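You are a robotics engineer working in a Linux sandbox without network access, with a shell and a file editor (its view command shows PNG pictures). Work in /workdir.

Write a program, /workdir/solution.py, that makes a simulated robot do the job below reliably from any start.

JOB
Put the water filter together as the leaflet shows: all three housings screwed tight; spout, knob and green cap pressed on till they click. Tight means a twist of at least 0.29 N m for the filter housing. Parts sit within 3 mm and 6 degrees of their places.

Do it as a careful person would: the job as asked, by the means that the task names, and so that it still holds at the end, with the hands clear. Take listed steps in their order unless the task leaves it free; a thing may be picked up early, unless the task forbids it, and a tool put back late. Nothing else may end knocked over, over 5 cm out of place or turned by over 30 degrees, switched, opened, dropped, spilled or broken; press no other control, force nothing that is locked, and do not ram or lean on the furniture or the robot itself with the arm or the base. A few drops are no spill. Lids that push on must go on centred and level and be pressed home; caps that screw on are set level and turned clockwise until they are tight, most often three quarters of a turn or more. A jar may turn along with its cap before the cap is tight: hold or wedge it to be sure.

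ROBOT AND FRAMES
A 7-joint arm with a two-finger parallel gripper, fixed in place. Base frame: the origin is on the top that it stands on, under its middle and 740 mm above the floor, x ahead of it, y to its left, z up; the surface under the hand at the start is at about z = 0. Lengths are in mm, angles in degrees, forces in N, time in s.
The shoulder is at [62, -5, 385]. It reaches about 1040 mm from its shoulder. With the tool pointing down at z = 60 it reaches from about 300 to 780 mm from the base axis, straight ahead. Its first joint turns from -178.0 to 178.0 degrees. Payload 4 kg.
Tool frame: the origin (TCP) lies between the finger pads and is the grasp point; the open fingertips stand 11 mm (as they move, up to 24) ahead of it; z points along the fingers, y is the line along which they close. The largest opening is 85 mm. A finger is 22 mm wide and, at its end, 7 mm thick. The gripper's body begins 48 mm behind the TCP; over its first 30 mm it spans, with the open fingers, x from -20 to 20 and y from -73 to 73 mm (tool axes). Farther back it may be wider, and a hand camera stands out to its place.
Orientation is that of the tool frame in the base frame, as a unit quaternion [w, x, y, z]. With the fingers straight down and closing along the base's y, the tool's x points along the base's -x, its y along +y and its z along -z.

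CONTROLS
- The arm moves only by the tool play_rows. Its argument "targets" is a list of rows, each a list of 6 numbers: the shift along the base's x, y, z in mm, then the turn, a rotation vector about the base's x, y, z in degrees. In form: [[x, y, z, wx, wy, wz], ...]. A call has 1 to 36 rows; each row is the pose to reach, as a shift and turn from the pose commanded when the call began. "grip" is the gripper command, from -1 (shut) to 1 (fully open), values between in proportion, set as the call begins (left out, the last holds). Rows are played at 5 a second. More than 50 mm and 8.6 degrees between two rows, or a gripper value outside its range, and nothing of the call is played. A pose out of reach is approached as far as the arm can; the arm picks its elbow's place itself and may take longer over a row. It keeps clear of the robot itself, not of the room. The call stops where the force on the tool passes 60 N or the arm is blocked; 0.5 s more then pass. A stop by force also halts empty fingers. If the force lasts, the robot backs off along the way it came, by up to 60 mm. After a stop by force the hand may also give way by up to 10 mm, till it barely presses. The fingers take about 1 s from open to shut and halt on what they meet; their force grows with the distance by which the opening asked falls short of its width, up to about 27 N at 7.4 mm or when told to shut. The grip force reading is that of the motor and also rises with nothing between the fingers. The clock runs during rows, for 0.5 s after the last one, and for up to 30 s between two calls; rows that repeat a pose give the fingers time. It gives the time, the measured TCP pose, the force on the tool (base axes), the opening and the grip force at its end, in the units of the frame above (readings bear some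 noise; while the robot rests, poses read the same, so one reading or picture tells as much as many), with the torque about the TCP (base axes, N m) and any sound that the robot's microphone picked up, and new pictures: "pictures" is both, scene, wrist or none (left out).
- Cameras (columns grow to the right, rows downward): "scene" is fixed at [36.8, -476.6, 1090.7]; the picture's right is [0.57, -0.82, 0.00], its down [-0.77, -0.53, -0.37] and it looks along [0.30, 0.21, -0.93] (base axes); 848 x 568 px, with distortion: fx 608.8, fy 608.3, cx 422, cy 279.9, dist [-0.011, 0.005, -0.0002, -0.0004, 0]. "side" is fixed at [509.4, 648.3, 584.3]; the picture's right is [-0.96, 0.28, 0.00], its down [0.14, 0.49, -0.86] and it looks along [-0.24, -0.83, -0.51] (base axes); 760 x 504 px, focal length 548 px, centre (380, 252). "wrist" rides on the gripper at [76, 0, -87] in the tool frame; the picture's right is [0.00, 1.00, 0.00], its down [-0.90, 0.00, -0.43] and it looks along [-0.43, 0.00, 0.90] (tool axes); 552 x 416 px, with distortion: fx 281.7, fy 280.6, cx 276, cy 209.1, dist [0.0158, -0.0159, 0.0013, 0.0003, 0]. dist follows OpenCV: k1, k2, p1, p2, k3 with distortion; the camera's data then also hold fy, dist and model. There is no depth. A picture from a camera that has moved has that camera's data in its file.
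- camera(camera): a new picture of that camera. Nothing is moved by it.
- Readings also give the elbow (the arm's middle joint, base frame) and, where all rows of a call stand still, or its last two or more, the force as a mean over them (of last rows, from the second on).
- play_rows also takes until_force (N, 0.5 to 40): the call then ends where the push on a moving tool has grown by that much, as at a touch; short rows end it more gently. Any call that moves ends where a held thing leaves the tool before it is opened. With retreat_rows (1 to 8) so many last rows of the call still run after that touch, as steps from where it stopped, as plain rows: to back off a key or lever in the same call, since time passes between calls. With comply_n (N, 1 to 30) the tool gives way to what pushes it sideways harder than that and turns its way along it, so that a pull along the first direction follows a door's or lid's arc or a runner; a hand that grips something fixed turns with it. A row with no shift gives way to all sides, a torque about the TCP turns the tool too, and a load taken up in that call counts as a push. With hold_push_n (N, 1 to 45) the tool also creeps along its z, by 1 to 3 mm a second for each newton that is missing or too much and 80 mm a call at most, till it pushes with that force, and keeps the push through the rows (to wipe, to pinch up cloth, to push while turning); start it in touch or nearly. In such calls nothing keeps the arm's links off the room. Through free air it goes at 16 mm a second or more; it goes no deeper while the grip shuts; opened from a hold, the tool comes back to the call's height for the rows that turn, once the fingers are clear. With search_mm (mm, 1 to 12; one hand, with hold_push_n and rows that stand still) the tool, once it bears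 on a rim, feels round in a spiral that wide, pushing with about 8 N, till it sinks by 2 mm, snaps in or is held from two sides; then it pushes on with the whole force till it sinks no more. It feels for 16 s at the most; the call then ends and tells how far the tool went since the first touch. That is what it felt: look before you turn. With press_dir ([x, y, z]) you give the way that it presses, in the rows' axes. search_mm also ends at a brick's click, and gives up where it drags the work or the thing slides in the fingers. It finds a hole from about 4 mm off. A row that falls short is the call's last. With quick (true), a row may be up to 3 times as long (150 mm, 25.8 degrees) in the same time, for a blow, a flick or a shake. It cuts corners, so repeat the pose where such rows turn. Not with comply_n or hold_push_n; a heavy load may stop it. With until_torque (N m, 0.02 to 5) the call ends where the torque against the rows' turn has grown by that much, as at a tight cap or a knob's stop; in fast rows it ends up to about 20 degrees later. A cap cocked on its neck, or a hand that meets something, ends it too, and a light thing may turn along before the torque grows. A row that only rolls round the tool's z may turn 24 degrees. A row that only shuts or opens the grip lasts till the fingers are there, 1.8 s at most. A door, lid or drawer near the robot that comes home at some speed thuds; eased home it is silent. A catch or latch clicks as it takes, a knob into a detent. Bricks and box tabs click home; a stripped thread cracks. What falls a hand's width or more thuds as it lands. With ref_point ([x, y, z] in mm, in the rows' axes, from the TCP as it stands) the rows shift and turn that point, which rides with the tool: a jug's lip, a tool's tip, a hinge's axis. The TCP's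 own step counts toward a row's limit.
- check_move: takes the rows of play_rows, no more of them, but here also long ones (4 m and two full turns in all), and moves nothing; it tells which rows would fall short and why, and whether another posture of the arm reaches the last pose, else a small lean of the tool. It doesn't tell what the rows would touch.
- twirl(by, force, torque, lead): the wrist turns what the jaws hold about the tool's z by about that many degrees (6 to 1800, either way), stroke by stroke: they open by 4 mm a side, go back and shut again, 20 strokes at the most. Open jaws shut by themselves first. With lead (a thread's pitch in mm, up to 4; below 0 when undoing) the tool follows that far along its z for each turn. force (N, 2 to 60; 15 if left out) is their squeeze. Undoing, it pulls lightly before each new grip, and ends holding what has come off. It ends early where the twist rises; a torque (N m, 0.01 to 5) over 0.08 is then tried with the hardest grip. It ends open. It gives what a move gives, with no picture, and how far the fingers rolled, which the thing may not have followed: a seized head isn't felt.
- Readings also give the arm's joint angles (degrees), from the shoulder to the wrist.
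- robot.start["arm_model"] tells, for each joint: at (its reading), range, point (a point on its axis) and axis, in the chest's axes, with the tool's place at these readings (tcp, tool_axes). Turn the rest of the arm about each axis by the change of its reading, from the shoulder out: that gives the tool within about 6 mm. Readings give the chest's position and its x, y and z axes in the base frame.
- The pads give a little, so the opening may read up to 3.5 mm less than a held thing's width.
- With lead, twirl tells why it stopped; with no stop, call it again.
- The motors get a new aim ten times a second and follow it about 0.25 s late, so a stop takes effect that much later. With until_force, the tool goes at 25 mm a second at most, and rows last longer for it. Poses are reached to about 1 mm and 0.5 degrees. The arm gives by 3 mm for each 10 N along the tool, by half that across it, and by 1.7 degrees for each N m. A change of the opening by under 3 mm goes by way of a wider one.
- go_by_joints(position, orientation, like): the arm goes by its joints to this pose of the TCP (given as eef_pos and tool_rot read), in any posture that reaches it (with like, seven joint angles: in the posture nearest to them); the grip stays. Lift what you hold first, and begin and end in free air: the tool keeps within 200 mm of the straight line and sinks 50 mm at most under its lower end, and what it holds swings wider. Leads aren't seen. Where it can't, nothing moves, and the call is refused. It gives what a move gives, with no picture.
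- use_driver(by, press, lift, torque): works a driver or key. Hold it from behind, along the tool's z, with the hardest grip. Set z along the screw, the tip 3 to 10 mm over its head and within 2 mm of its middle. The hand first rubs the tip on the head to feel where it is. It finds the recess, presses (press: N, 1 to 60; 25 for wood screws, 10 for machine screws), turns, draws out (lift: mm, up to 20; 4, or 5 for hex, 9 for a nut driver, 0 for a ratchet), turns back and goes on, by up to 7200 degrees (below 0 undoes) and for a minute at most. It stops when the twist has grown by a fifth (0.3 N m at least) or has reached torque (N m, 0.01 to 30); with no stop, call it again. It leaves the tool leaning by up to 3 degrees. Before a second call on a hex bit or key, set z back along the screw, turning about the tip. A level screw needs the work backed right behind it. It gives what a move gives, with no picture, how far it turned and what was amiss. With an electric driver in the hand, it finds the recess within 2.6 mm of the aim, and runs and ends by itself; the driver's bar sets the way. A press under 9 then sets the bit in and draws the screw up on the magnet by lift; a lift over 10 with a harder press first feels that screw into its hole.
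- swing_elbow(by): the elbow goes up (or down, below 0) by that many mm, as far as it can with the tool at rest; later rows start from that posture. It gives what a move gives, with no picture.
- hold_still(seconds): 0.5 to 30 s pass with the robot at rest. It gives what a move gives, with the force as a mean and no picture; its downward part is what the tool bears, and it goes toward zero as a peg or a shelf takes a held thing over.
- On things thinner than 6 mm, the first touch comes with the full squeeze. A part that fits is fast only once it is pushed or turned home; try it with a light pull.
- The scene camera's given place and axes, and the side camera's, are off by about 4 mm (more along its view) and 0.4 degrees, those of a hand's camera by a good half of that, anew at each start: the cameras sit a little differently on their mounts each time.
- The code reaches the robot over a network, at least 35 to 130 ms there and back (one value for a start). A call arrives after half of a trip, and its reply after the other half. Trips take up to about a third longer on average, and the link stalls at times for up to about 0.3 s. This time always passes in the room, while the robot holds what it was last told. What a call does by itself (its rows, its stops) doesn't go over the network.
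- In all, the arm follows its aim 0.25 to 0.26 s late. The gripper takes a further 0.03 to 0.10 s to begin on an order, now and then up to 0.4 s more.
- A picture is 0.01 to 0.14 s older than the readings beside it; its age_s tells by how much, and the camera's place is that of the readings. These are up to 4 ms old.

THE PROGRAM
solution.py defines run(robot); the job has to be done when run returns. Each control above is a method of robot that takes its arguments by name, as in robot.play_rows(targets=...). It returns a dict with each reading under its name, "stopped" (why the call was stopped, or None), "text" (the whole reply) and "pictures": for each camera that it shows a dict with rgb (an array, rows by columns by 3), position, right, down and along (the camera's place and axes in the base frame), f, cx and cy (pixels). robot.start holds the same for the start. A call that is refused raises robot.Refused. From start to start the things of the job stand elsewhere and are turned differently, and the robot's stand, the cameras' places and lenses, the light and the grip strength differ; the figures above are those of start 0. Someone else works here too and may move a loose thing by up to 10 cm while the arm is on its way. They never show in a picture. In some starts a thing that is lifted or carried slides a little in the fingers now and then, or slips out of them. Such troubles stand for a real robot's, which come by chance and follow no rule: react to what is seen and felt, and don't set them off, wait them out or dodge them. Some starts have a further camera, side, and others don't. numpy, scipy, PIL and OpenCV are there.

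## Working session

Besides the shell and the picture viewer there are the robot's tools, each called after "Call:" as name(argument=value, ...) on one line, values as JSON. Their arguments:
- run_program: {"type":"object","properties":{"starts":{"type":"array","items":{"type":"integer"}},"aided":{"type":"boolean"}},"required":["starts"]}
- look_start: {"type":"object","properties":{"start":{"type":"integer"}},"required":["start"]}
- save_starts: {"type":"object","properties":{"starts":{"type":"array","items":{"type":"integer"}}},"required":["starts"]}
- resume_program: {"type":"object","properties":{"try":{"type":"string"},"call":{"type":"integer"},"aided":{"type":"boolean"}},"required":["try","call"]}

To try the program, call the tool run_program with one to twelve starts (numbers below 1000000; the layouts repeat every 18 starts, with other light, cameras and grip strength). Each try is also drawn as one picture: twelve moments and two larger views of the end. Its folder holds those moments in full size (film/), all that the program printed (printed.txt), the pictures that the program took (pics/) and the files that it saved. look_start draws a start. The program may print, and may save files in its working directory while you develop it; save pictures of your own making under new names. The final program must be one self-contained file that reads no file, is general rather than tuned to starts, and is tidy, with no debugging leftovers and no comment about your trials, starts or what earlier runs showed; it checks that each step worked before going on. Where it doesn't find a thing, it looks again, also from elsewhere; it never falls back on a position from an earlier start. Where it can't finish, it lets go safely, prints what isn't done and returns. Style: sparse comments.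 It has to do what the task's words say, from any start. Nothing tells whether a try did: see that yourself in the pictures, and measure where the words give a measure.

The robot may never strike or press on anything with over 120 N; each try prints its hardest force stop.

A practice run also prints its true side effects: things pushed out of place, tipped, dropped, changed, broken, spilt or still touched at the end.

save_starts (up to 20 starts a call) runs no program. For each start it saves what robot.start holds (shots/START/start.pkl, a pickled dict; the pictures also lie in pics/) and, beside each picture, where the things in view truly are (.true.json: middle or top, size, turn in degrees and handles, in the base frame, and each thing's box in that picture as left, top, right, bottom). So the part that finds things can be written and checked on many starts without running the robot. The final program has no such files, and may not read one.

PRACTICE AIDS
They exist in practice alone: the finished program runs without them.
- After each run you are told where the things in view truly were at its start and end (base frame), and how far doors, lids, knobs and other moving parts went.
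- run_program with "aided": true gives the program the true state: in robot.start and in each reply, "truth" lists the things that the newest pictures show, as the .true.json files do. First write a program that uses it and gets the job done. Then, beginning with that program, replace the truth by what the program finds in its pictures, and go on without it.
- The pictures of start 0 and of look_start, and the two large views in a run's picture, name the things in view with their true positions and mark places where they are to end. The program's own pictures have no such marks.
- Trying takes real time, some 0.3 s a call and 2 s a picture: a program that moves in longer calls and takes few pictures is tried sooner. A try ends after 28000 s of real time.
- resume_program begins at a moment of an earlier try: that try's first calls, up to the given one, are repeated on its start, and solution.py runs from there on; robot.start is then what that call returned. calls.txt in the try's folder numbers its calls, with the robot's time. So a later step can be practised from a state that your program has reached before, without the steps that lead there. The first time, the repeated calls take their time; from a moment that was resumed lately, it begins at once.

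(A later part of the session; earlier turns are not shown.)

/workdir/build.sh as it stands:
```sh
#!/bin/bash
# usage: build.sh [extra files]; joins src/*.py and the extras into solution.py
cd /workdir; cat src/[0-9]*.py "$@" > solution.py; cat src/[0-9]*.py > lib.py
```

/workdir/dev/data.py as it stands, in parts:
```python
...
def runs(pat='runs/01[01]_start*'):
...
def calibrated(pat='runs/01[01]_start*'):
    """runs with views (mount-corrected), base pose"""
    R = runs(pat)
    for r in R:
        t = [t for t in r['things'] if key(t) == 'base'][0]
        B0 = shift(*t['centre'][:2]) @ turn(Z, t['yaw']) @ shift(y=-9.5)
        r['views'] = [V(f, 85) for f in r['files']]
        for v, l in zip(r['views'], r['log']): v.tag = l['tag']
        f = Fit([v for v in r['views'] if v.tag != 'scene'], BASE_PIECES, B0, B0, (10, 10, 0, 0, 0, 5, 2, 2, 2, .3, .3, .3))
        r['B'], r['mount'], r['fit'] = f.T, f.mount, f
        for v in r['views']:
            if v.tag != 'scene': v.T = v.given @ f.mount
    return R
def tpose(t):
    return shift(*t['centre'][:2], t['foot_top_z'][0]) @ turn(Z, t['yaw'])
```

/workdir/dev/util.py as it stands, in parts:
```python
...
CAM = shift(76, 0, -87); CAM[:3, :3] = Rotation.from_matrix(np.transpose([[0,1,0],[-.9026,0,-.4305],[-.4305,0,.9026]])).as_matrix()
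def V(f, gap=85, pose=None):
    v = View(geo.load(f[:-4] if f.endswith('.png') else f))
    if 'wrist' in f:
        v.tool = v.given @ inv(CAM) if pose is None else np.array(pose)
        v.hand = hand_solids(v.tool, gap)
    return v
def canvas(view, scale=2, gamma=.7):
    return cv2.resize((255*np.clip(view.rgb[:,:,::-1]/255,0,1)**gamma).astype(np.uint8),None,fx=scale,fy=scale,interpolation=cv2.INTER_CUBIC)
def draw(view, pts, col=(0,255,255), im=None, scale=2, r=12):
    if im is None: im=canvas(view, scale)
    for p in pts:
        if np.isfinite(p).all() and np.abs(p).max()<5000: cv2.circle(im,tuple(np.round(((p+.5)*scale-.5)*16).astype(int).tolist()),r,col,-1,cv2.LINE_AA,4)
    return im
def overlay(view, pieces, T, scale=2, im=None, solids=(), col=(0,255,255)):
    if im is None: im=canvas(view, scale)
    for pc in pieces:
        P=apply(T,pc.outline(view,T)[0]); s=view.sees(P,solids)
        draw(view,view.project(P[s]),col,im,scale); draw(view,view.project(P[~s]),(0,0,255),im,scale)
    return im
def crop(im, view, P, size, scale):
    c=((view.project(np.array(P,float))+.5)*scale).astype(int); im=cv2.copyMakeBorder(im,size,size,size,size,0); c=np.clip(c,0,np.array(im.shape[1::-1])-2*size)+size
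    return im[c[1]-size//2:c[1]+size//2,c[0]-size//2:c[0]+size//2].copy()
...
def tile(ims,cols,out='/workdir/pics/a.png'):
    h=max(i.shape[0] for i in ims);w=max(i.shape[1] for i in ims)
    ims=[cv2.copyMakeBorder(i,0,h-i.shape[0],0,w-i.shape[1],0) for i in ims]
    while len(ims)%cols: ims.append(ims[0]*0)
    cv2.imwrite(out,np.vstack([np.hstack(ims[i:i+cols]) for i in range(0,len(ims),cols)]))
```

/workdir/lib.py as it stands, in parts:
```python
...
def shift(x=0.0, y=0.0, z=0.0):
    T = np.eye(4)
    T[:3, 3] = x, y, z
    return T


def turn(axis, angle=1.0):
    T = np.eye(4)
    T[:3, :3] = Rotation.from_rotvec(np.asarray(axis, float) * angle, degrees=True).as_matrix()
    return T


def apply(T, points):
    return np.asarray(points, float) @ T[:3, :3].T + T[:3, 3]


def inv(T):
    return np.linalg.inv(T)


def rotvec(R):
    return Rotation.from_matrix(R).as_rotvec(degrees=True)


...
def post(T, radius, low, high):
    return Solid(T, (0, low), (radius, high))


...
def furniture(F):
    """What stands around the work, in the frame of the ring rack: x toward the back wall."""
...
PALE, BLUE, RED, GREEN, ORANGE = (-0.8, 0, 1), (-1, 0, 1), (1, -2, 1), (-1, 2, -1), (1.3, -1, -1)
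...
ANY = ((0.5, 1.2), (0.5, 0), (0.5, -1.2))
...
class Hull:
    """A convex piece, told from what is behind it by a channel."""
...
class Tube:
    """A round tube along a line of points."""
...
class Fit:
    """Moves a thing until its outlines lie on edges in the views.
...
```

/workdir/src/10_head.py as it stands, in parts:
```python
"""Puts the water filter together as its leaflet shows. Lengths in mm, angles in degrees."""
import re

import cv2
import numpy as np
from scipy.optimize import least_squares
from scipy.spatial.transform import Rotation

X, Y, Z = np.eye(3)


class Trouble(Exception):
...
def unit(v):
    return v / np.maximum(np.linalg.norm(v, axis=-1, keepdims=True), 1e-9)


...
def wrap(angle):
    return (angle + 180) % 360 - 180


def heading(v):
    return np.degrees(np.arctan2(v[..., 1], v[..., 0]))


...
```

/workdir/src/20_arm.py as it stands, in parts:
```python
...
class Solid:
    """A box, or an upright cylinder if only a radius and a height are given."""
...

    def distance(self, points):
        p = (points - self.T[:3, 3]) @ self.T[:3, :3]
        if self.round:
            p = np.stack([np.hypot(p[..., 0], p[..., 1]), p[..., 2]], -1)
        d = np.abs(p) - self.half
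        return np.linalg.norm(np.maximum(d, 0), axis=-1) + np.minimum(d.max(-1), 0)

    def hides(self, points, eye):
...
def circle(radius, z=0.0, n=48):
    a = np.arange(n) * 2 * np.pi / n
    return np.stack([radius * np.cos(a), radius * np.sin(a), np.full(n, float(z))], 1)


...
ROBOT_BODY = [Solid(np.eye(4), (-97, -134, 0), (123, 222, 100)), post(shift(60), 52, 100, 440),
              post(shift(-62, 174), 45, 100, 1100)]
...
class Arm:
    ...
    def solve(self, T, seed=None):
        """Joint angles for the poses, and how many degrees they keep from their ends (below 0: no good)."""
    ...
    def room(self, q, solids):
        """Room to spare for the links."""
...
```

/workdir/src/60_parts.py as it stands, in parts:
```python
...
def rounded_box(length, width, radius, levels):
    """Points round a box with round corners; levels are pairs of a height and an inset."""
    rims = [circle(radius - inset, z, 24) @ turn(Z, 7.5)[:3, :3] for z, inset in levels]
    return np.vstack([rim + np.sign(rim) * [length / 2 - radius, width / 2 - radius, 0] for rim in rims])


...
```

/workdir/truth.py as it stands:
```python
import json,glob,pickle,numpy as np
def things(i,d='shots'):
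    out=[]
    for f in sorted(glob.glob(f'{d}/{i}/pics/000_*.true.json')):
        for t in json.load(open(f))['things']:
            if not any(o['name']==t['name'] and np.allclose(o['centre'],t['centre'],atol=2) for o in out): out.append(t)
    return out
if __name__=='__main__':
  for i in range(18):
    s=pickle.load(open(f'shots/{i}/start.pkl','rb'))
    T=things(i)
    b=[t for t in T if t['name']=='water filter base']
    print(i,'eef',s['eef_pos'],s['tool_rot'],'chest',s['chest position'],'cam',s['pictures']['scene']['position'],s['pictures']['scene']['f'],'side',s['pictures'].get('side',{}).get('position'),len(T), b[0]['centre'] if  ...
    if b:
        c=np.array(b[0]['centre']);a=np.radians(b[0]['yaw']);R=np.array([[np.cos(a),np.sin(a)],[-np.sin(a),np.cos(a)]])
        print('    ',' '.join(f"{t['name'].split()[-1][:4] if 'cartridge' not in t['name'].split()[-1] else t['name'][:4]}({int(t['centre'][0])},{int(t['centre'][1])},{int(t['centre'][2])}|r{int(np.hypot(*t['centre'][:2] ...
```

View /workdir/pics/a.png

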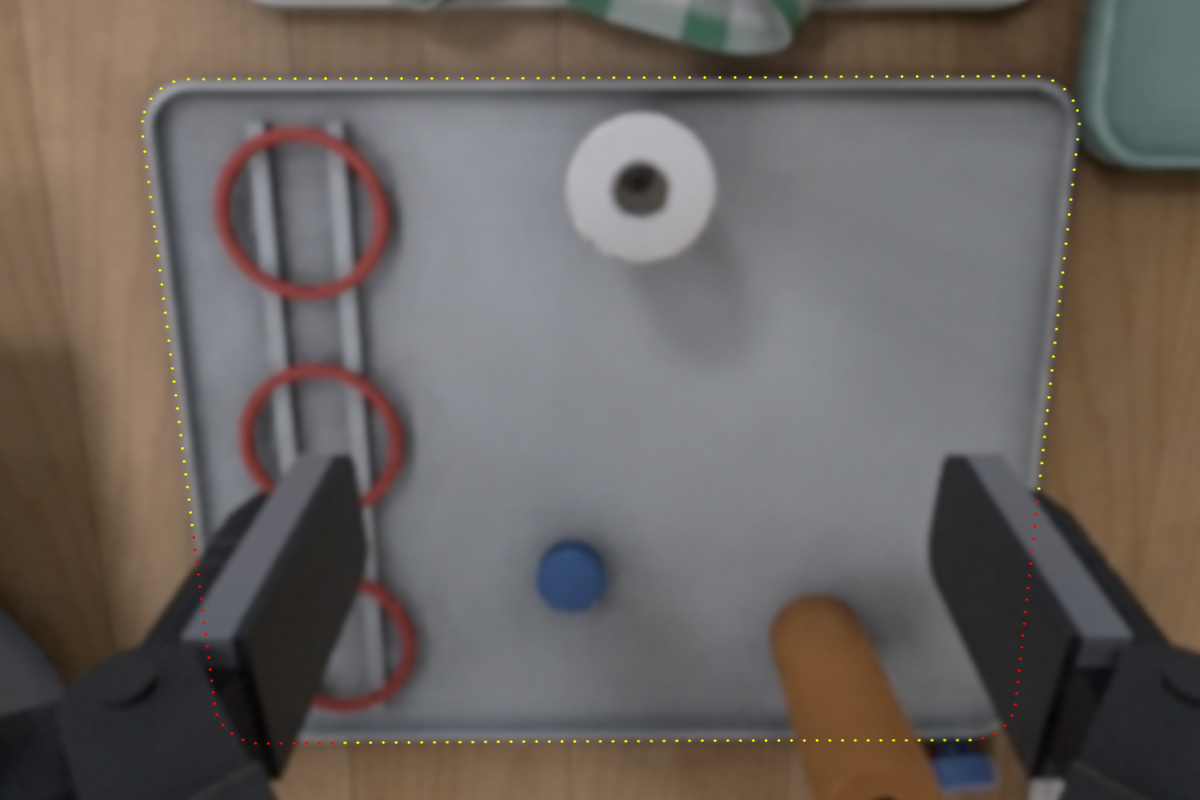

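```bash
cd /workdir && cat >> src/60_parts.py <<'E'
TRAY_PIECES = [Hull(rounded_box(311.5, 251.5, 18, [(0, 12), (10, 0), (12, 1)]), PALE)]
SPOUT_LINE = np.array([(0, 0, z) for z in np.arange(34, 105, 2.5)]
                      + [(30 - 30 * np.cos(a), 0, 105 + 30 * np.sin(a)) for a in np.linspace(0, np.pi, 36)]
                      + [(60, 0, z) for z in np.arange(102.5, 90, -2.5)])
SPOUT_PIECES = [Tube(SPOUT_LINE, 5.5, ANY), Tube(np.outer(np.arange(4, 29, 2.5), Z), 10.5, ANY)]
E
./build.sh; cat > t1.py <<'E'
from dev.data import *
R=calibrated()
ims=[]
for r in R:
    t=[t for t in r['things'] if key(t)=='spout'][0]
    T=shift(*t['centre'][:2],4)@turn(Z,t['yaw'])@shift(-27)
    vs=[v for v in r['views'] if v.tag in('survey','spout')]
    sol=[post(tpose(o),29,0,119) for o in r['things'] if key(o)=='housing']
    f=Fit(vs,SPOUT_PIECES,T,T,(5,5,2,2,2,5),sol); D=inv(T)@f.T
    print(r['start'],t['tilt'],t['foot_top_z'],np.round(D[:3,3],1),np.round(rotvec(D[:3,:3]),1),np.round(f.p[12:],2),round(f.score,2),round(f.seen,2))
    if r['start'] in(0,1,3,9):
        for v in vs[-3:]: ims.append(crop(overlay(v,SPOUT_PIECES,f.T,3,solids=sol),v,apply(f.T,(20,0,70)),400,3))
tile(ims,4)
E
python3 t1.py
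```

```text
0 2 [2.0, 146.0] [ 1.2 -1.  -1.6] [-1.1 -0.4 -0.3] [-0.3  0.1] 0.61 0.5
1 2 [2.0, 146.0] [-1.3 -0.9 -1.5] [-0.   1.7 -0.1] [-0.38  0.07] 0.73 0.5
3 2 [2.0, 146.0] [-1.4 -0.4 -0.8] [ 0.   1.3 -1.1] [-0.44  0.01] 0.6 0.5
9 2 [2.0, 146.0] [-1.4 -0.  -2. ] [0.3 1.4 0.1] [-0.4   0.03] 0.61 0.5
12 2 [2.0, 146.0] [-0.1  0.5 -2.5] [ 0.1  0.6 -0.2] [-0.43  0.1 ] 0.69 0.5
14 2 [2.0, 146.0] [-0.6  2.5 -2.4] [ 0.5  1.  -0. ] [-0.37  0.07] 0.74 0.6
16 2 [2.0, 146.0] [-4.4  0.5 -1.7] [-0.2  2.5 -0.4] [-0.43  0.12] 0.72 0.6
20 2 [2.0, 146.0] [-4.2 -0.3 -1.9] [-0.3  3.1 -0.3] [-0.25 -0.05] 0.73 0.62
22 2 [2.0, 146.0] [-2.3  0.8 -1.4] [ 0.3  1.3 -0. ] [-0.4   0.04] 0.75 0.5
42 2 [2.0, 146.0] [ 0.1  1.  -1.5] [ 0.   0.9 -0.1] [-0.33  0.14] 0.84 0.59
43 2 [2.0, 146.0] [ 1.7 -0.6 -2.2] [-0.4 -0.1 -0.1] [-0.3   0.03] 0.7 0.5
62 2 [2.0, 146.0] [-1.4 -0.3 -1.5] [-0.3  0.9  0.4] [-0.47  0.1 ] 0.74 0.5
82 2 [2.0, 146.0] [-5.1  1.1 -0.7] [ 0.6  2.1 -0.4] [-0.48 -0.09] 0.67 0.5
101 2 [2.0, 146.0] [-2.3  1.1 -1.8] [ 0.1  1.5 -0.2] [-0.39  0.13] 0.77 0.5
121 2 [2.0, 146.0] [-1.3  1.  -1.9] [ 0.2  1.  -0.2] [-0.39  0.02] 0.69 0.5
141 2 [2.0, 146.0] [-1.3 -0.3 -1.8] [0.2 1.6 0. ] [-0.41  0.06] 0.8 0.6
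161 2 [2.0, 146.0] [-0.5 -0.8 -2.3] [-0.1  0.6 -0.2] [-0.31  0.09] 0.77 0.5
```

View /workdir/pics/a.png

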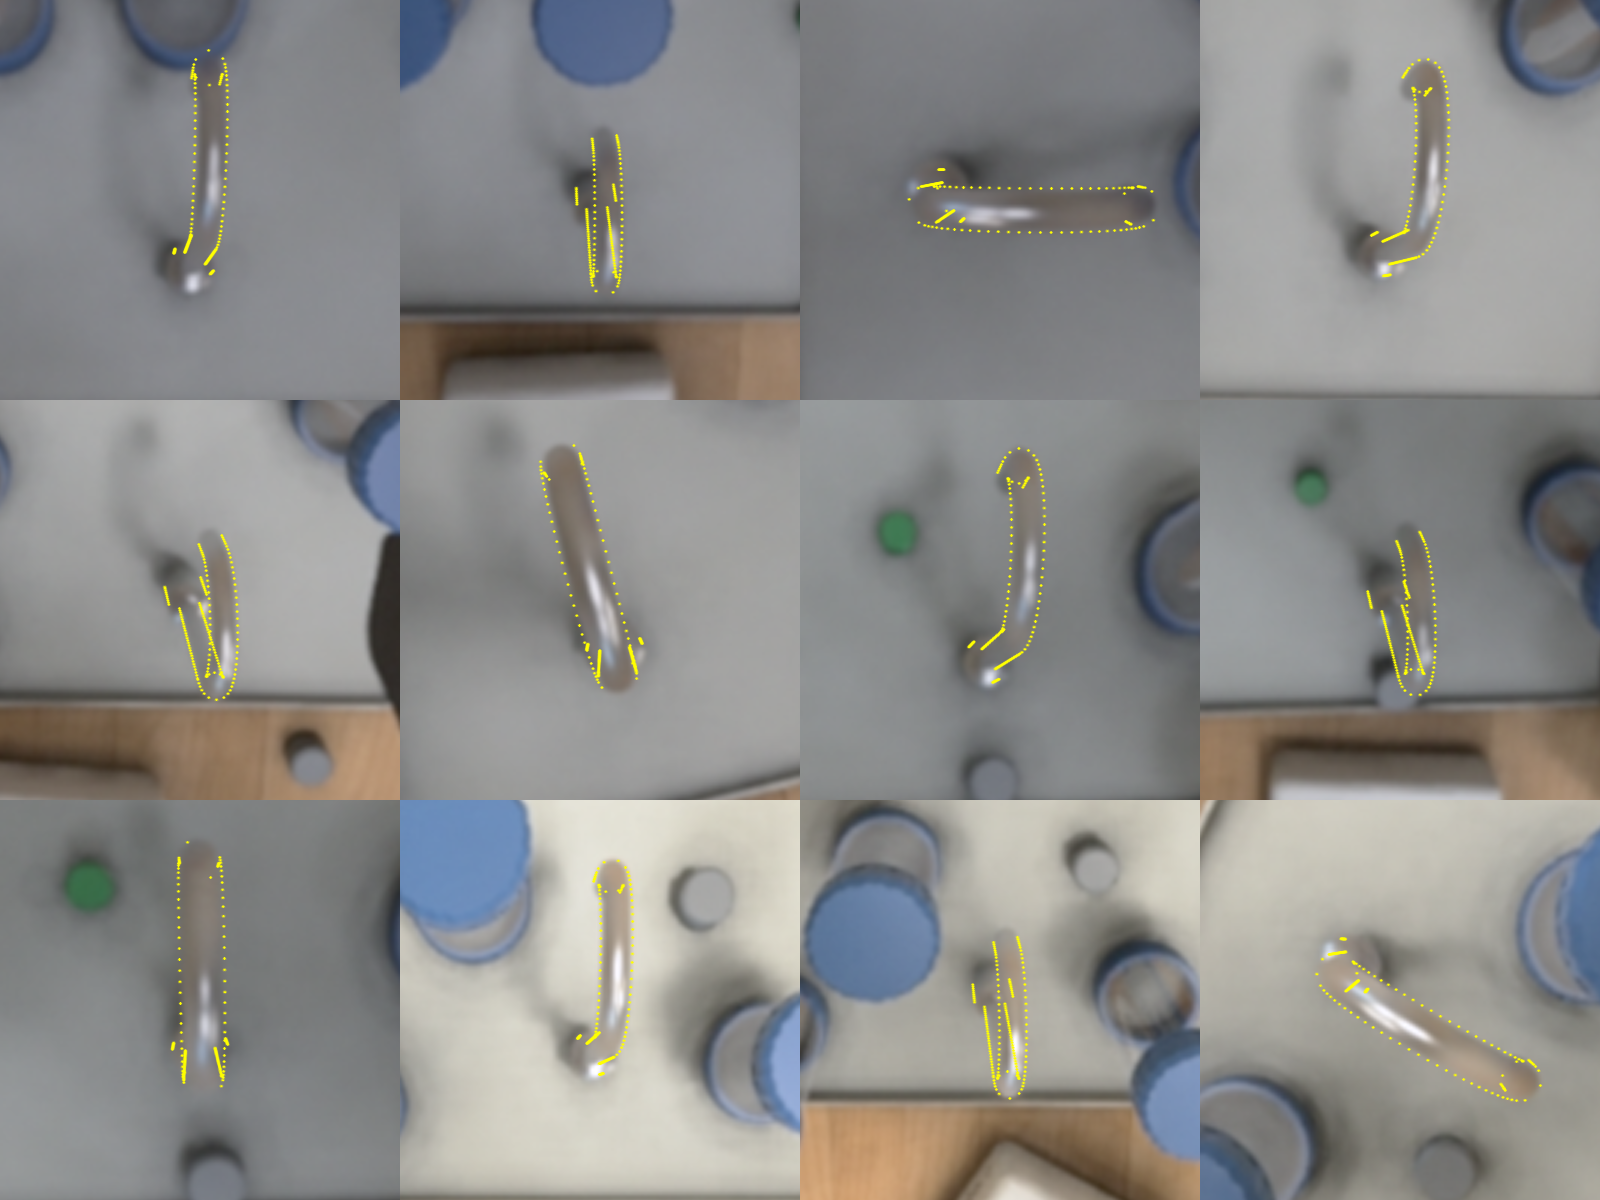

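```bash
cd /workdir && python3 - <<'E'
s=open('src/20_arm.py').read()
s=s.replace('''    def distance(self, points):''','''    def at(self, T):
        solid = copy.copy(self)
        solid.T = T @ self.T
        return solid

    def distance(self, points):''')
open('src/20_arm.py','w').write(s)
s=open('src/10_head.py').read()
s=s.replace("import re\n","import copy\nimport re\n").replace("from scipy.optimize import least_squares\n","").replace("X, Y, Z = np.eye(3)\n","X, Y, Z = np.eye(3)\nHERE = np.eye(4)\n")
open('src/10_head.py','w').write(s)
E
cat > src/50_view.py <<'E'

# ---------------------------------------------------------------- pictures

def camera_pose(picture):
    T = shift(*picture['position'])
    T[:3, :3] = Rotation.from_matrix(np.transpose([picture['right'], picture['down'], picture['along']])).as_matrix()
    return T


class View:
    """A picture with its camera, and what of the hand is in the way."""

    def __init__(self, picture, hand=()):
        self.rgb = cv2.GaussianBlur(picture['rgb'] * np.float32([1, 1, 1.06]), (0, 0), 0.6)
        self.level = np.percentile(self.rgb[::4, ::4].mean(2), 70)
        self.T = camera_pose(picture)
        self.hand = list(hand)
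        self.focal = np.array([picture['f'], picture.get('fy', picture['f'])])
        self.centre = np.array([picture['cx'], picture['cy']]) - 0.5
        self.dist = np.array(picture.get('dist', np.zeros(5)), float)

    @property
    def eye(self):
        return self.T[:3, 3]

    def project(self, points, T=None):
        T = self.T if T is None else T
        p = (np.asarray(points, float) - T[:3, 3]) @ T[:3, :3]
        depth = np.maximum(p[..., 2], 1)
        x, y = np.clip(p[..., 0] / depth, -30, 30), np.clip(p[..., 1] / depth, -30, 30)
        k1, k2, p1, p2, k3 = self.dist
        r2 = np.minimum(x * x + y * y, 2)
        gain = 1 + r2 * (k1 + r2 * (k2 + r2 * k3))
        bent = np.stack([x * gain + 2 * p1 * x * y + p2 * (r2 + 2 * x * x),
                         y * gain + 2 * p2 * x * y + p1 * (r2 + 2 * y * y)], -1)
        return bent * self.focal + self.centre

    def sees(self, points, solids=()):
        pixels = self.project(points)
        seen = ((pixels > 4) & (pixels < np.array(self.rgb.shape[1::-1]) - 5)).all(-1)
        if seen.any():
            middle = points[seen].mean(0)
            spread = np.linalg.norm(points[seen] - middle, axis=1).max()
            ray, spacing = np.linspace(middle, self.eye, 30), np.linalg.norm(middle - self.eye) / 58
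            for solid in [*self.hand, *solids]:
                if (solid.distance(ray) < np.linspace(spread, 0, 30) + spacing).any():
                    seen[seen] = ~solid.hides(points[seen], self.eye)
        return seen

    def sample(self, pixels):
        flat = np.reshape(pixels, (-1, 2)).astype(np.float32)
        grid = np.resize(flat, (len(flat) // 512 + 1, 512, 2))
        values = cv2.remap(self.rgb, grid[..., 0], grid[..., 1], cv2.INTER_LINEAR, borderMode=cv2.BORDER_REPLICATE)
        return values.reshape(-1, 3)[:len(flat)].reshape(*pixels.shape[:-1], 3)

    def tints(self, rgb):
        """Logarithms of red over green, of blue over green and of the brightness within this picture."""
        r, g, b = np.moveaxis(np.log((rgb + 6) / self.level), -1, 0)
        return r - g, b - g, (r + g + b) / 3


def ramp(x, low, high):
    return np.clip((x - low) / (high - low), 0, 1)


# Mixes of red, green and blue that are higher on a piece than around it; ANY is for whatever change.
PALE, BLUE, RED, GREEN, ORANGE = (-0.8, 0, 1), (-1, 0, 1), (1, -2, 1), (-1, 2, -1), (1.3, -1, -1)
DARK = (-0.33, -0.33, -0.33)
ANY = ((0.5, 1.2), (0.5, 0), (0.5, -1.2))


def contrast(step, channel):
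    step = step @ np.float32(channel)
    return np.linalg.norm(step, axis=-1) if channel is ANY else step


class Hull:
    """A convex piece, told from what is behind it by a channel."""

    def __init__(self, cloud, channel):
        self.cloud, self.channel = cloud, channel

    def outline(self, view, T):
        """Points of the silhouette in the thing's frame, and their outward normals in the picture."""
        pixels = view.project(apply(T, self.cloud))
        order = cv2.convexHull(pixels.astype(np.float32), returnPoints=False)[:, 0]
        order = np.append(order, order[0])
        along = np.append(0, np.cumsum(np.linalg.norm(np.diff(pixels[order], axis=0), axis=1) + 1e-9))
        marks = np.linspace(0, along[-1], int(np.clip(along[-1] / 3, 24, 160)), endpoint=False)
        points = np.stack([np.interp(marks, along, self.cloud[order, k]) for k in range(3)], 1)
        tangent = unit(np.diff(pixels[order], axis=0))[np.searchsorted(along, marks, 'right') - 1]
        return points, tangent[:, ::-1] * [1, -1]


class Disc:
    """A round face or hole, seen only from the side that it faces."""

    def __init__(self, middle, radius, channel, facing=1):
        self.middle, self.channel, self.facing = np.array(middle, float), channel, facing
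        self.cloud = self.middle + circle(radius)

    def outline(self, view, T):
        if unit(apply(inv(T), view.eye) - self.middle)[2] * self.facing < 0.35:
            return np.zeros((0, 3)), np.zeros((0, 2))
        return Hull.outline(self, view, T)


class Tube:
    """A round tube along a line of points."""

    def __init__(self, line, radius, channel):
        self.cloud, self.radius, self.channel = line, radius, channel

    def outline(self, view, T):
        across = np.cross(unit(np.gradient(self.cloud, axis=0)), unit(apply(inv(T), view.eye) - self.cloud))
        side_on = np.linalg.norm(across, axis=1) > 0.35
        line, across = self.cloud[side_on], self.radius * unit(across[side_on])
        points = np.vstack([line + across, line - across])
        return points, unit(view.project(apply(T, points)) - view.project(apply(T, np.vstack([line, line]))))


class Shape:
    """What a thing looks like. Its cores may hide its own pieces; no piece is thinner than twice its depth."""

    def __init__(self, pieces, cores=(), depth=4.0, colour=None):
        self.pieces, self.cores, self.depth, self.colour = pieces, cores, depth, colour

    def outlines(self, view, T, solids):
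        solids = [*solids, *(core.at(T) for core in self.cores)]
        for k, piece in enumerate(self.pieces):
            points, normals = piece.outline(view, T)
            seen = view.sees(apply(T, points), solids)
            yield k, points[seen], normals[seen], len(seen)


def likeness(views, shape, T, offsets, solids):
    """How well the thing would match the views at T, shifted by each of the small offsets."""
    match, seen, wholes = np.zeros(len(offsets)), 1e-6, 1e-6
    for view in views:
        for k, points, normals, count in shape.outlines(view, T, solids):
            if len(points) and not isinstance(shape.pieces[k], Disc):
                points = apply(T, points)
                pixels = view.project(points + offsets[:, None])
                across = normals * shape.depth * view.focal[0] / np.linalg.norm(points - view.eye, axis=1)[:, None]
                inside, outside = view.sample(pixels - across), view.sample(pixels + across)
                step = contrast(inside - outside, shape.pieces[k].channel) / ((inside + outside).mean(-1) / 2 + 15)
                match += (ramp(step, 0.03, 0.25) * (shape.colour(*view.tints(inside)) if shape.colour else 1)).sum(1)
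                seen, wholes = seen + len(points), wholes + len(points) / count
    return match / seen * wholes / (wholes + 0.25)


def find_edges(view, pixels, normals, channel, reach):
    """Where the channel falls most steeply along each normal: the offset in pixels, and the fall."""
    s = np.arange(-reach - 1.5, reach + 1.6, 0.5)
    profile = view.sample(pixels[:, None] + s[:, None] * normals[:, None])
    fall = contrast(profile[:, :-4] - profile[:, 4:], channel) / (profile.mean((1, 2))[:, None] + 15)
    s = s[3:-3]
    peaks = fall[:, 1:-1] * ((fall[:, 1:-1] >= fall[:, :-2]) & (fall[:, 1:-1] >= fall[:, 2:]))
    rows, k = np.arange(len(fall)), (np.sqrt(np.maximum(peaks, 0)) * (1 - 0.4 * (s / reach) ** 2)).argmax(1)
    a, b, c = fall[rows, k], fall[rows, k + 1], fall[rows, k + 2]
    return s[k] + 0.25 * np.clip((c - a) / np.maximum(2 * b - a - c, 1e-6), -1, 1), peaks[rows, k]


def moved(p):
    return shift(*p[:3]) @ turn(p[3:6])


class Fit:
    """Moves a thing until its outlines lie on edges in the views.

    It may shift and turn in the frame axes by about leeway; with six more figures the camera's mount may too.
    Blur makes a piece look a little thicker or thinner, which is allowed for.
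    score is the share of the visible outline that lies on an edge, seen how many whole outlines are visible.
    """

    def __init__(self, views, shape, T, leeway, solids=(), axes=None, reaches=(7, 4, 2.5, 2)):
        leeway = np.array([*leeway, *np.zeros(12)][:12] + [0.2] * len(shape.pieces))
        free = np.flatnonzero(leeway)
        axes = T if axes is None else axes
        local, p = inv(axes) @ T, np.zeros(len(leeway))

        def misses(p):
            pose, mount = axes @ moved(p) @ local, moved(p[6:])
            return np.concatenate([((view.project(apply(pose, points), view.T @ mount) - pixels) * normals).sum(1)
                                   + p[12 + k] for view, k, points, pixels, normals, _ in found])

        self.T, self.mount, self.score, self.seen = T, HERE, 0.0, 0.0
        for reach in reaches:
            found, self.seen = [], 0.0
            for view in views:
                outlines = list(shape.outlines(view, self.T, solids))
                self.seen += sum(len(entry[1]) for entry in outlines) / (sum(entry[3] for entry in outlines) + 1e-6)
                for k, points, normals, _ in outlines:
                    if len(points):
                        pixels = view.project(apply(self.T, points), view.T @ self.mount) + p[12 + k] * normals
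                        offset, fall = find_edges(view, pixels, normals, shape.pieces[k].channel, reach)
                        found.append((view, k, points, pixels + offset[:, None] * normals, normals, fall))
            if not found:
                self.score = 0.0
                return
            sure = ramp(np.concatenate([entry[-1] for entry in found]), 0.02, 0.09)
            for _ in range(3):
                miss = misses(p)
                weight = sure / (1 + (miss / (0.25 * reach)) ** 2) / reach
                J = np.stack([misses(p + 0.1 * np.eye(len(p))[k]) - miss for k in free], 1) * 10
                p[free] -= np.linalg.solve(J.T * weight @ J + np.diag(leeway[free] ** -2.0),
                                           J.T * weight @ miss + p[free] / leeway[free] ** 2)
            self.T, self.mount = axes @ moved(p) @ local, moved(p[6:])
            self.score = float(np.mean(sure * ramp(np.abs(misses(p)), 1.3, 0.6)))
            self.p = p

E
cat > src/60_parts.py <<'E'

# ---------------------------------------------------------------- the parts

def drum(radius, low, high):
    return np.vstack([circle(radius, low), circle(radius, high)])


def rounded_box(length, width, radius, levels):
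    """Points round a box with round corners; levels are pairs of a height and an inset."""
    rims = [apply(turn(Z, 7.5), circle(radius - inset, z, 24)) for z, inset in levels]
    return np.vstack([rim + np.sign(rim) * [length / 2 - radius, width / 2 - radius, 0] for rim in rims])


def grey(u, v):
    return ramp(np.hypot(u, v), 0.3, 0.18)


def blue(u, v, w):
    return ramp(v - u, 0.25, 0.45)


class Kind(Shape):
    """A kind of part, in a frame at its foot.

    drums: radius, foot and top of the cylinders that it fills; mark: a point that shows its colour;
    leans: the angles at which it can rest; grips: a height on its axis and how far the fingertips pass it.
    """

    def __init__(self, name, pieces, colour, drums, mark, leans, grips, depth=4.0):
        super().__init__(pieces, [post(HERE, r - 1.5, low + 1.5, high - 1.5) for r, low, high in drums], depth, colour)
        self.name, self.mark, self.leans, self.grips = name, np.array(mark, float), leans, grips
        self.blocks = [post(HERE, *size) for size in drums]
        self.radius, self.height = max(size[0] for size in drums), max(size[2] for size in drums)
        self.points = np.vstack([circle(r, z, 12) for r, low, high in drums
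                                 for z in np.linspace(low, high, int((high - low) / 20) + 2)])


def cartridge(name, channel, colour):
    return Kind(f'{name} cartridge',
                [Hull(drum(17.5, 0, 92), channel), Disc((0, 0, 92), 6.5, DARK), Disc((0, 0, 0), 6.5, DARK, -1)],
                colour, [(17.5, 0, 92)], (12, 0, 92), (0, 90), [(70, 10), (58, 8), (80, 8)])


CAP = Kind('vent cap', [Hull(drum(9, 0, 14.5), GREEN)], lambda u, v, w: ramp(-u - v, 0.3, 0.55),
           [(9, 0, 14.5)], (0, 0, 8), (0, 90, 180), [(9, 5), (9.5, 3), (9.5, 1)], 3.5)
KNOB = Kind('knob', [Hull(drum(13, 0, 20), ANY)], lambda u, v, w: grey(u, v),
            [(13, 0, 20)], (0, 0, 11), (0, 90, 180), [(11, 7), (12, 4), (14, 2)])
RING = Kind('ring', [Tube(circle(27, 2), 2, RED)], lambda u, v, w: ramp(u + v, 0.12, 0.3),
            [(29, 0, 4)], (27, 0, 2), (0,), [(2, 4), (2, 1.5)], 2.0)
SEDIMENT = cartridge('sediment', ANY, lambda u, v, w: grey(u, v) * ramp(w, -0.6, -0.3))
CARBON = cartridge('carbon', DARK, lambda u, v, w: grey(u / 1.5, v / 1.5) * ramp(w, -0.4, -0.7))
MINERAL = cartridge('mineral', ORANGE, lambda u, v, w: ramp(u - v, 0.7, 0.95))
STOPPER = Kind('stopper', [Hull(drum(13, 6.5, 16.5), BLUE), Hull(drum(5.7, 0, 6.5), BLUE)], blue,
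               [(13, 6.5, 16.5), (5.7, 0, 8)], (0, 0, 11.5), (0, 41, 90, 180), [(11.5, 3.5), (12.5, 2), (13, 0.5)])
HOUSING = Kind('housing', [Hull(drum(29, 101, 119), BLUE), Hull(drum(29, 0, 17), BLUE)], blue,
               [(29, 0, 119)], (0, 0, 112), (0, 90, 180), [(110, 11), (88, 11)], 2.5)
HOUSING.cores = [post(HERE, 28, 102, 118)]

SPOUT_LINE = np.array([(0, 0, z) for z in np.arange(34, 105, 2.5)]
                      + [(30 - 30 * np.cos(a), 0, 105 + 30 * np.sin(a)) for a in np.linspace(0, np.pi, 36)]
                      + [(60, 0, z) for z in np.arange(102.5, 90, -2.5)])
SPOUT = Kind('spout', [Tube(SPOUT_LINE, 5.1, ANY), Tube(np.outer(np.arange(4, 29, 2.5), Z), 10.5, ANY)], None,
             [(10.5, 0, 30), (5.5, 30, 112)], (0, 0, 15), (0,), [(102, 10)], 3.0)
SPOUT.blocks += [Solid(HERE, (0, -5.5, 105), (65, 5.5, 141)), post(shift(60), 6, 88, 110)]
SPOUT.points = np.vstack([SPOUT.points, SPOUT_LINE[28::5]])
SPOUT.height = 141

NECKS = [(-108, 14), (-22, 14), (64, 14)]
DECK = 40.0
BASE = Shape([Hull(rounded_box(310, 130, 7.5, [(0, 5), (2.2, 2.2), (7.5, 0), (32.5, 0), (35.4, 0.6), (37.8, 2.2),
                                               (39.4, 4.6), (40, 7.4)]), PALE)]
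             + [Disc((*neck, 52), 20.4, DARK) for neck in NECKS])
BASE_BLOCKS = [Solid(HERE, (-155, -65, 0), (155, 65, DECK)), Solid(HERE, (-114, 60, 10), (-102, 85, 30)),
               post(shift(126, 30), 5, DECK, 58), post(shift(122, -36), 3, DECK, 50), post(shift(-65, -44), 5, DECK, 49),
               *(post(shift(*neck), *size) for neck in NECKS for size in ((24.5, DECK, 52), (5.5, DECK, 58)))]

TRAY = Shape([Hull(rounded_box(311.5, 251.5, 18, [(0, 12), (10, 0), (12, 1)]), PALE)], depth=5.0)
TRAY_FLOOR = Solid(HERE, (-150, -120, 0), (150, 120, 4))
TRAY_RIMS = [Solid(turn(Z, yaw), (x - 8, -y, 0), (x, y, 13))
             for yaw, x, y in ((0, 156, 126), (180, 156, 126), (90, 126, 156), (270, 126, 156))]
RAILS = [Solid(HERE, (x - 2.5, -113, 0), (x + 2.5, 113, 12)) for x in (-116.5, -92.5)]
RACK = shift(-104.5)
E
cat > src/70_scene.py <<'E'


# ---------------------------------------------------------------- finding things

class Part:
    def __init__(self, kind, T):
        self.kind, self.T, self.seat = kind, T, None

    @property
    def middle(self):
        return apply(self.T, Z * self.kind.height / 2)

    def solids(self):
        return [block.at(self.T) for block in self.kind.blocks]


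def grid(xs, ys, step, z=0.0):
    x, y = np.meshgrid(np.arange(*xs, step), np.arange(*ys, step))
    return np.stack([x, y, np.full(x.shape, float(z))], -1)


def row_of_three(view, plane, channel, radius, others, spacing, solids=()):
    """The middle of the best row of three circles that stand out from the other radii, its y along the row."""
    step = np.linalg.norm(plane[0, 1] - plane[0, 0])
    rgb = view.sample(view.project(plane))
    image = contrast(rgb, channel) / (rgb.mean(-1) + 15)
    distance = np.linalg.norm(grid((-40, 40.1), (-40, 40.1), step), axis=-1)
    bands = [np.float32(np.abs(distance - r) < 2) for r in (radius, *others)]
    means = [cv2.filter2D(image, -1, band / band.sum()) for band in bands]
    response = (means[0] - np.max(means[1:], 0)) * view.sees(plane, solids)
    near = cv2.dilate(response, np.ones((3, 3)))
    rows, columns = np.nonzero((response == cv2.dilate(response, np.ones((15, 15)))) & (response > 0.03))
    if not len(rows):
        return 0.0, HERE
    ways = np.round(circle(spacing / step, 0, 360)[:180]).astype(int)
    score = np.min([near[np.clip(rows[:, None] + s * ways[:, 1], 0, len(near) - 1),
                         np.clip(columns[:, None] + s * ways[:, 0], 0, near.shape[1] - 1)] for s in (-1, 0, 1)], 0)
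    k = score.max(1).argmax()
    way = ways[score[k] > 0.98 * score[k].max()]
    way = (way * np.sign(way @ way[0])[:, None]).mean(0)
    along = way[0] * (plane[0, 1] - plane[0, 0]) + way[1] * (plane[1, 0] - plane[0, 0])
    return score[k].max(), shift(*plane[rows[k], columns[k], :2]) @ turn(Z, heading(along) - 90)


def resting(kind, leans):
    """The ways a part can lie, with its mark over the origin and its lowest point at height 0."""
    poses = []
    for lean in leans:
        for yaw in [0] if lean % 180 == 0 and kind is not SPOUT else range(0, 360, 15):
            T = turn(Z, yaw) @ turn(X, lean)
            poses.append(shift(*-apply(T, kind.mark)[:2], -apply(T, kind.points)[:, 2].min()) @ T)
    return poses


def sweep(views, shape, poses, spots, solids, count):
    """The best few places among the poses, shifted to each of the spots."""
    cells = {}
    for spot in spots:
        cells.setdefault(tuple(spot // 24), []).append(spot)
    found = []
    for cell in map(np.array, cells.values()):
        middle = cell.mean(0)
        for T in poses:
            near = [view for view in views if view.sees(apply(shift(*middle) @ T, shape.pieces[0].cloud[::7])).any()]
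            scores = likeness(near, shape, shift(*middle) @ T, cell - middle, solids)
            found.append((scores.max(), shift(*cell[scores.argmax()]) @ T))
    return sorted(found, key=lambda entry: -entry[0])[:count]


class Scene:
    """What is known of the counter."""

    def __init__(self, room):
        self.room, self.trays, self.base, self.parts = room, [], None, []

    def floors(self):
        return [TRAY_FLOOR.at(T) for T in self.trays] + [furniture(self.room)['counter']]

    def fixtures(self):
        solids = [solid for name, solid in furniture(self.room).items() if name != 'counter']
        solids += [rim.at(T) for T in self.trays for rim in TRAY_RIMS]
        solids += [rail.at(T) for T in self.trays[:1] for rail in RAILS]
        return solids + ([] if self.base is None else [block.at(self.base) for block in BASE_BLOCKS])

    def solids(self, but=None):
        return self.fixtures() + [solid for part in self.parts if part is not but for solid in part.solids()]

    def screens(self, but=None):
        """What may hide a part."""
        return ROBOT_BODY + self.fixtures() + [solid for part in self.parts if part is not but
                                               and part.kind is not RING for solid in part.solids()]

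    def on_floor(self, spots):
        spots = spots * [1, 1, 0]
        for floor in self.floors()[:-1] + ([] if self.base is None else [BASE_BLOCKS[0].at(self.base)]):
            spots[floor.distance(spots + Z) < 0, 2] = 2 * floor.half[2]
        return spots

    def counter(self, step):
        return self.on_floor(apply(self.room, grid((-330, 470), (-1010, 360), step).reshape(-1, 3)))

    def around(self, point, reach, step):
        spots = grid((-reach, reach + 0.1), (-reach, reach + 0.1), step).reshape(-1, 3)
        return self.on_floor(point + spots[np.linalg.norm(spots, axis=1) <= reach])

    def place_room(self, views):
        fit = Fit(views, TRAY, self.room @ inv(RACK), (10, 10, 0, 0, 0, 4), ROBOT_BODY, reaches=(12, 8, 4, 2))
        if fit.score > 0.5:
            self.room, self.trays = fit.T @ RACK, [fit.T]
        return fit.score > 0.5

    def find_base(self, views):
        plane = apply(self.room, grid((-150, 350), (-650, -50), 2, 48))
        rows = sorted((row_of_three(view, plane, DARK, 15, (34,), 86, self.screens()) for view in views),
                      key=lambda row: -row[0])
        fits = [Fit(views, BASE, T @ turn(Z, yaw) @ shift(*-np.array(NECKS[1])), (8, 8, 0, 0, 0, 4), ROBOT_BODY)
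                for _, T in rows[:3] for yaw in (90, -90)]
        best = max(fits, key=lambda fit: fit.score)
        if best.score > 0.5:
            self.base = best.T
        return best.score > 0.5

    def find_tray(self, views):
        spots = apply(self.room, grid((20, 190), (-780, -580), 6).reshape(-1, 3))
        poses = [turn(Z, heading(self.room[:3, 0]) + yaw) for yaw in range(-20, 21, 4)]
        fits = [Fit(views, TRAY, T, (6, 6, 0, 0, 0, 3), self.screens())
                for _, T in sweep(views, TRAY, poses, spots, self.screens(), 3)]
        best = max(fits, key=lambda fit: fit.score)
        if best.score > 0.4:
            self.trays[1:] = [best.T]
        return best.score > 0.4

    def candidates(self, kind, views, spots, leans, but=None):
        """Fits of the likeliest places for a part that is not yet known, the best first."""
        screens, found = self.screens(but), []
        for lean in leans:
            poses = resting(kind, [lean])
            marks = spots + apply(poses[0], kind.mark)
            good = np.ones(len(spots), bool)
            if kind.colour:
                seen = np.array([view.sees(marks) for view in views])
                shown = np.array([kind.colour(*view.tints(view.sample(view.project(marks)))) > 0.5 for view in views])
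                good = (seen & shown).any(0)
                seen = np.array([view.sees(marks[good], screens) for view in views])
                good[good] = (seen & shown[:, good]).sum(0) > 0.55 * seen.sum(0)
            for solid in screens:
                good[good] = solid.distance(marks[good]) > 2
            found += sweep(views, kind, poses, spots[good], screens, 8)
        fits = []
        for like, T in sorted(found, key=lambda entry: -entry[0])[:12]:
            axes = shift(*apply(T, Z * kind.height / 2))
            upright = abs(T[2, 2]) > 0.99
            fit = Fit(views, kind, T, (3, 3, 0) if upright else (3, 3, 1.5, 5, 5, 10), screens, axes, (4, 2.5, 2))
            fit.like = likeness(views, kind, fit.T, np.zeros((1, 3)), screens)[0]
            fit.worth = fit.score * fit.like
            fits.append(fit)
        return sorted(fits, key=lambda fit: -fit.worth)
E
python3 - <<'E'
s=open('/workdir/dev/data.py').read()
s=s.replace("BASE_PIECES, B0, B0, (10,","BASE, B0, (10,").replace("v.T = v.given @ f.mount","v.T = v.T @ f.mount")
open('/workdir/dev/data.py','w').write(s)
s=open('/workdir/dev/util.py').read()
s=s.replace("v.given @ inv(CAM)","v.T @ inv(CAM)")
a=s.index("def overlay"); b=s.index("def crop")
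s=s[:a]+'''def overlay(view, shape, T, scale=2, im=None, solids=(), col=(0,255,255)):
    if im is None: im=canvas(view, scale)
    for k,P,n,c in shape.outlines(view,T,solids):
        draw(view,view.project(apply(T,P)),col,im,scale)
    return im
'''+s[b:]
open('/workdir/dev/util.py','w').write(s)
E
./build.sh; cat > t1.py <<'E'
from dev.data import *
import time
for r in runs():
    vs=[V(f,85) for f in r['files']]
    for v,l in zip(vs,r['log']): v.tag=l['tag']
    t0=time.time()
    plane=grid((-500,900),(-900,900),2,14)
    out=[]
    for v in vs[:2]:
        s,T=row_of_three(v,plane,RED,27,(19,35),81,ROBOT_BODY)
        D=inv(r['F'])@T
        out.append((round(float(s),2),np.round(D[:2,3]).tolist(),round(float(wrap(2*heading(D[:3,0]))/2),1)))
    t1=time.time()
    sc=Scene(r['F']@shift(6,-7)@turn(Z,3)); sv=[v for v in vs if v.tag in('home','survey')]
    a=sc.place_room(sv); b=sc.find_base(sv); t2=time.time(); c=sc.find_tray(sv)
    t=[t for t in r['things'] if key(t)=='base'][0]; B0=shift(*t['centre'][:2])@turn(Z,t['yaw'])@shift(y=-9.5)
    def d(A,B): D=inv(A)@B; return np.round([*D[:2,3],heading(D[:3,0])],1)
    t=[t for t in r['things'] if key(t)=='spout'][0]
    print(r['start'],out,a,b,c,d(r['F'],sc.room),d(B0,sc.base),d(sc.room,sc.trays[-1]),'spout',d(sc.trays[-1],tpose(t)@shift(-27)),np.round([t1-t0,t2-t1,time.time()-t2],1))
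E
python3 t1.py
```

```text
0 [(0.38, [-1.0, 5.0], 0.0), (0.41, [1.0, 3.0], 0.0)] True True True [-1.3  4.8  0.2] [-5.5 -1.5 -0.3] [ 1.030e+02 -6.696e+02 -3.000e-01] spout [-18.6  41.3 -90. ] [0.8 1.1 3.9]
1 [(0.45, [1.0, 1.0], 0.0), (0.42, [-1.0, -1.0], 0.0)] True True True [0.4 0.2 0. ] [0.3 0.3 0.3] [ 6.84e+01 -6.40e+02 -5.00e-01] spout [-19.3  47.6 -89.5] [0.8 1.3 4.5]
3 [(0.43, [-0.0, -4.0], 1.0), (0.36, [5.0, -7.0], 0.0)] True True True [-2.7 -3.1  0.2] [ 3.  -2.6 -0.1] [  79.9 -661.     1.6] spout [-17.2  48.9 -89.8] [0.7 1.1 3.7]
9 [(0.01, [421.0, -199.0], -85.4), (0.57, [1.0, 1.0], 0.0)] True True True [-1.4 -0.2  0.1] [0.1 1.5 0.4] [ 1.002e+02 -6.441e+02 -1.000e-01] spout [-18.4  46.2 -89.9] [0.6 1.3 5.2]
12 [(0.04, [45.0, 21.0], 1.4), (0.04, [111.0, 277.0], 84.3)] True True True [0.6 0.2 0.3] [ 0.6  1.  -0.1] [ 1.042e+02 -6.709e+02 -2.000e-01] spout [-22.2  47.2 -90.1] [0.8 1.3 3.5]
14 [(0.0, [47.0, -93.0], 4.3), (0.45, [-1.0, 5.0], 0.0)] True True True [ 4.8 -2.1  0.1] [-2.  -4.2 -0.3] [ 128.5 -709.2   -8.1] spout [-25.3  48.6 -90. ] [0.7 1.2 6.5]Traceback (most recent call last):
  File "/workdir/t1.py", line 15, in <module>
    a=sc.place_room(sv); b=sc.find_base(sv); t2=time.time(); c=sc.find_tray(sv)
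                           ~~~~~~~~~~~~^^^^
  File "/workdir/lib.py", line 803, in find_base
    rows = sorted((row_of_three(view, plane, DARK, 15, (34,), 86, self.screens()) for view in views),
                  key=lambda row: -row[0])
  File "/workdir/lib.py", line 803, in <genexpr>
    rows = sorted((row_of_three(view, plane, DARK, 15, (34,), 86, self.screens()) for view in views),
                   ~~~~~~~~~~~~^^^^^^^^^^^^^^^^^^^^^^^^^^^^^^^^^^^^^^^^^^^^^^^^^^
  File "/workdir/lib.py", line 729, in row_of_three
    way = (way * np.sign(way @ way[0])[:, None]).mean(0)
                               ~~~^^^
IndexError: index 0 is out of bounds for axis 0 with size 0
```

```bash
cd /workdir && sed -i 's/way = ways\[score\[k\] > 0.98 \* score\[k\].max()\]/way = ways[score[k] >= score[k].max() - 0.01]/' src/70_scene.py && ./build.sh; cat >> dev/data.py <<'E'
np.set_printoptions(suppress=True, linewidth=200)
KINDS = dict(housing=HOUSING, mineral=MINERAL, carbon=CARBON, stopper=STOPPER, vent=CAP, ring=RING, spout=SPOUT, sediment=SEDIMENT, knob=KNOB)
def dd(A, B):
    D = inv(A) @ B; return np.round([*D[:2, 3], heading(D[:3, 0])], 1)
E
cat > t1.py <<'E'
from dev.data import *
import time
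for r in calibrated():
    sv=[v for v in r['views'] if v.tag in('home','survey')]
    sc=Scene(r['F']@shift(6,-7)@turn(Z,3))
    a=sc.place_room(sv); b=sc.find_base(sv); c=sc.find_tray(sv)
    t=[t for t in r['things'] if key(t)=='spout'][0]
    print(r['start'],a,b,c,dd(r['F'],sc.room),dd(r['B'],sc.base),dd(sc.room,sc.trays[-1]),'spout',dd(sc.trays[-1],tpose(t)@shift(-27)),end=' ')
    sc.parts.append(Part(SPOUT,tpose(t)@shift(-27)))
    t0=time.time()
    for name,n in (('housing',3),('ring',3),('mineral',1),('carbon',1),('stopper',3),('vent',1),('sediment',1),('knob',1)):
        k=KINDS[name]; spots=sc.counter(3.5)
        if name=='ring': spots=apply(sc.room,grid((-15,15),(-100,100),1.5,12).reshape(-1,3))
        tr=np.array([t['centre'] for t in r['things'] if key(t)==name])
        fits=sc.candidates(k,sv,spots,(0,)); got=[]; rest=0
        for f in fits:
            if all(np.linalg.norm((f.T-g.T)[:2,3])>2*k.radius-3 for g in got):
                if len(got)<n: got.append(f)
                else: rest=max(rest,f.worth)
        err=[np.linalg.norm(tr[:,:2]-f.T[:2,3],axis=1).min() for f in got]
        for f in got: sc.parts.append(Part(k,f.T))
        print(name[:4],'%.2f/%.2f/%.0f%s'%(min([f.worth for f in got]+[1]),rest,max(err+[0]),'!!' if len(got)<n or max(err)>4 else ''),end=' ')
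    print(round(time.time()-t0))
E
python3 t1.py
```

```text
0 True True True [1.  1.3 0.2] [-0.1  0.   0. ] [ 103.9 -669.6   -0.2] spout [-21.3  45.  -90.1] hous 0.18/0.00/2 ring 0.02/0.00/37!! mine 0.90/0.12/1 carb 0.84/0.06/2 stop 0.69/0.00/2 vent 0.56/0.00/2 sedi 0.69/0.23/1 knob 0.56/0.34/2 18
1 True True True [-0.4 -0.6  0.2] [ 0.  -0.1 -0. ] [  67.5 -639.1   -0.5] spout [-19.5  47.3 -89.7] hous 0.20/0.00/2 ring 0.02/0.00/52!! mine 0.81/0.12/1 carb 0.91/0.06/1 stop 0.35/0.00/2 vent 0.74/0.00/2 sedi 0.54/0.30/1 knob 0.60/0.43/1 20
3 True True True [-1.6 -0.8  0.1] [0.1 0.  0.1] [  80.9 -661.4    1.6] spout [-18.6  47.1 -89.7] hous 0.20/0.00/2 ring 0.87/0.00/2!! mine 0.85/0.09/2 carb 0.81/0.06/2 stop 0.36/0.00/2 vent 0.61/0.00/2 sedi 0.74/0.29/2 knob 0.40/0.39/552!! 18
9 True True True [-0.7 -1.4  0.2] [-0.  0.  0.] [  98.9 -644.2   -0.1] spout [-19.2  47.3 -90.1] hous 0.19/0.00/2 ring 0.02/0.00/51!! mine 0.91/0.17/1 carb 0.91/0.11/2 stop 0.58/0.00/2 vent 0.56/0.00/1 sedi 0.53/0.36/2 knob 0.54/0.40/1 19
12 True True True [-0.  -1.3  0.2] [ 0. -0.  0.] [ 103.6 -669.5   -0.2] spout [-20.2  47.4 -90.1] hous 0.19/0.00/1 ring 0.02/0.00/51!! mine 0.89/0.10/1 carb 0.50/0.11/1 stop 0.37/0.00/3 vent 0.62/0.00/1 sedi 0.79/0.33/2 knob 0.76/0.49/1 18
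14 True True True [ 1.3 -0.4  0.2] [ 0.1 -0.1 -0. ] [ 128.3 -708.9   -8.2] spout [-21.8  47.1 -89.9] hous 0.19/0.00/2 ring 0.00/0.00/50!! mine 0.85/0.14/1 carb 0.83/0.12/1 stop 0.67/0.00/2 vent 0.62/0.00/1 sedi 0.56/0.22/0 knob 0.76/0.45/1 16
16 True True True [ 0.3 -0.5  0.2] [-0. -0.  0.] [ 103.7 -669.2   -0.2] spout [-20.7  46.3 -90. ] hous 0.26/0.00/1 ring 0.81/0.00/1!! mine 0.86/0.12/0 carb 0.87/0.06/1 stop 0.41/0.00/2 vent 0.59/0.00/1 sedi 0.66/0.19/0 knob 0.56/0.46/1 13
20 True True True [-0.1 -0.4  0.2] [-0. -0. -0.] [ 103.4 -669.7   -0.2] spout [-20.   46.7 -90. ] hous 0.30/0.00/0 ring 0.01/0.00/50!! mine 0.58/0.13/0 carb 0.82/0.05/0 stop 0.33/0.03/1 vent 0.74/0.00/0 sedi 0.64/0.20/1 knob 0.56/0.41/1 15
22 True True True [0.  0.6 0.2] [-0.  0.  0.] [  83.7 -657.     4.1] spout [-20.4  45.7 -90.3] hous 0.22/0.00/1 ring 0.01/0.00/51!! mine 0.87/0.15/2 carb 0.87/0.08/1 stop 0.28/0.00/2 vent 0.66/0.00/1 sedi 0.70/0.31/1 knob 0.73/0.49/1 17
42 True True True [ 0.3 -0.9  0.2] [0. 0. 0.] [ 120.6 -692.5    1.7] spout [-21.1  46.7 -89.9] hous 0.25/0.00/2 ring 0.01/0.00/51!! mine 0.80/0.13/1 carb 0.86/0.13/0 stop 0.38/0.00/0 vent 0.59/0.00/0 sedi 0.70/0.15/0 knob 0.75/0.49/1 15Traceback (most recent call last):
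  File "/workdir/t1.py", line 8, in <module>
    print(r['start'],a,b,c,dd(r['F'],sc.room),dd(r['B'],sc.base),dd(sc.room,sc.trays[-1]),'spout',dd(sc.trays[-1],tpose(t)@shift(-27)),end=' ')
                                              ~~^^^^^^^^^^^^^^^^
  File "/workdir/dev/data.py", line 34, in dd
    D = inv(A) @ B; return np.round([*D[:2, 3], heading(D[:3, 0])], 1)
        ~~~~~~~^~~
ValueError: matmul: Input operand 1 does not have enough dimensions (has 0, gufunc core with signature (n?,k),(k,m?)->(n?,m?) requires 1)
```

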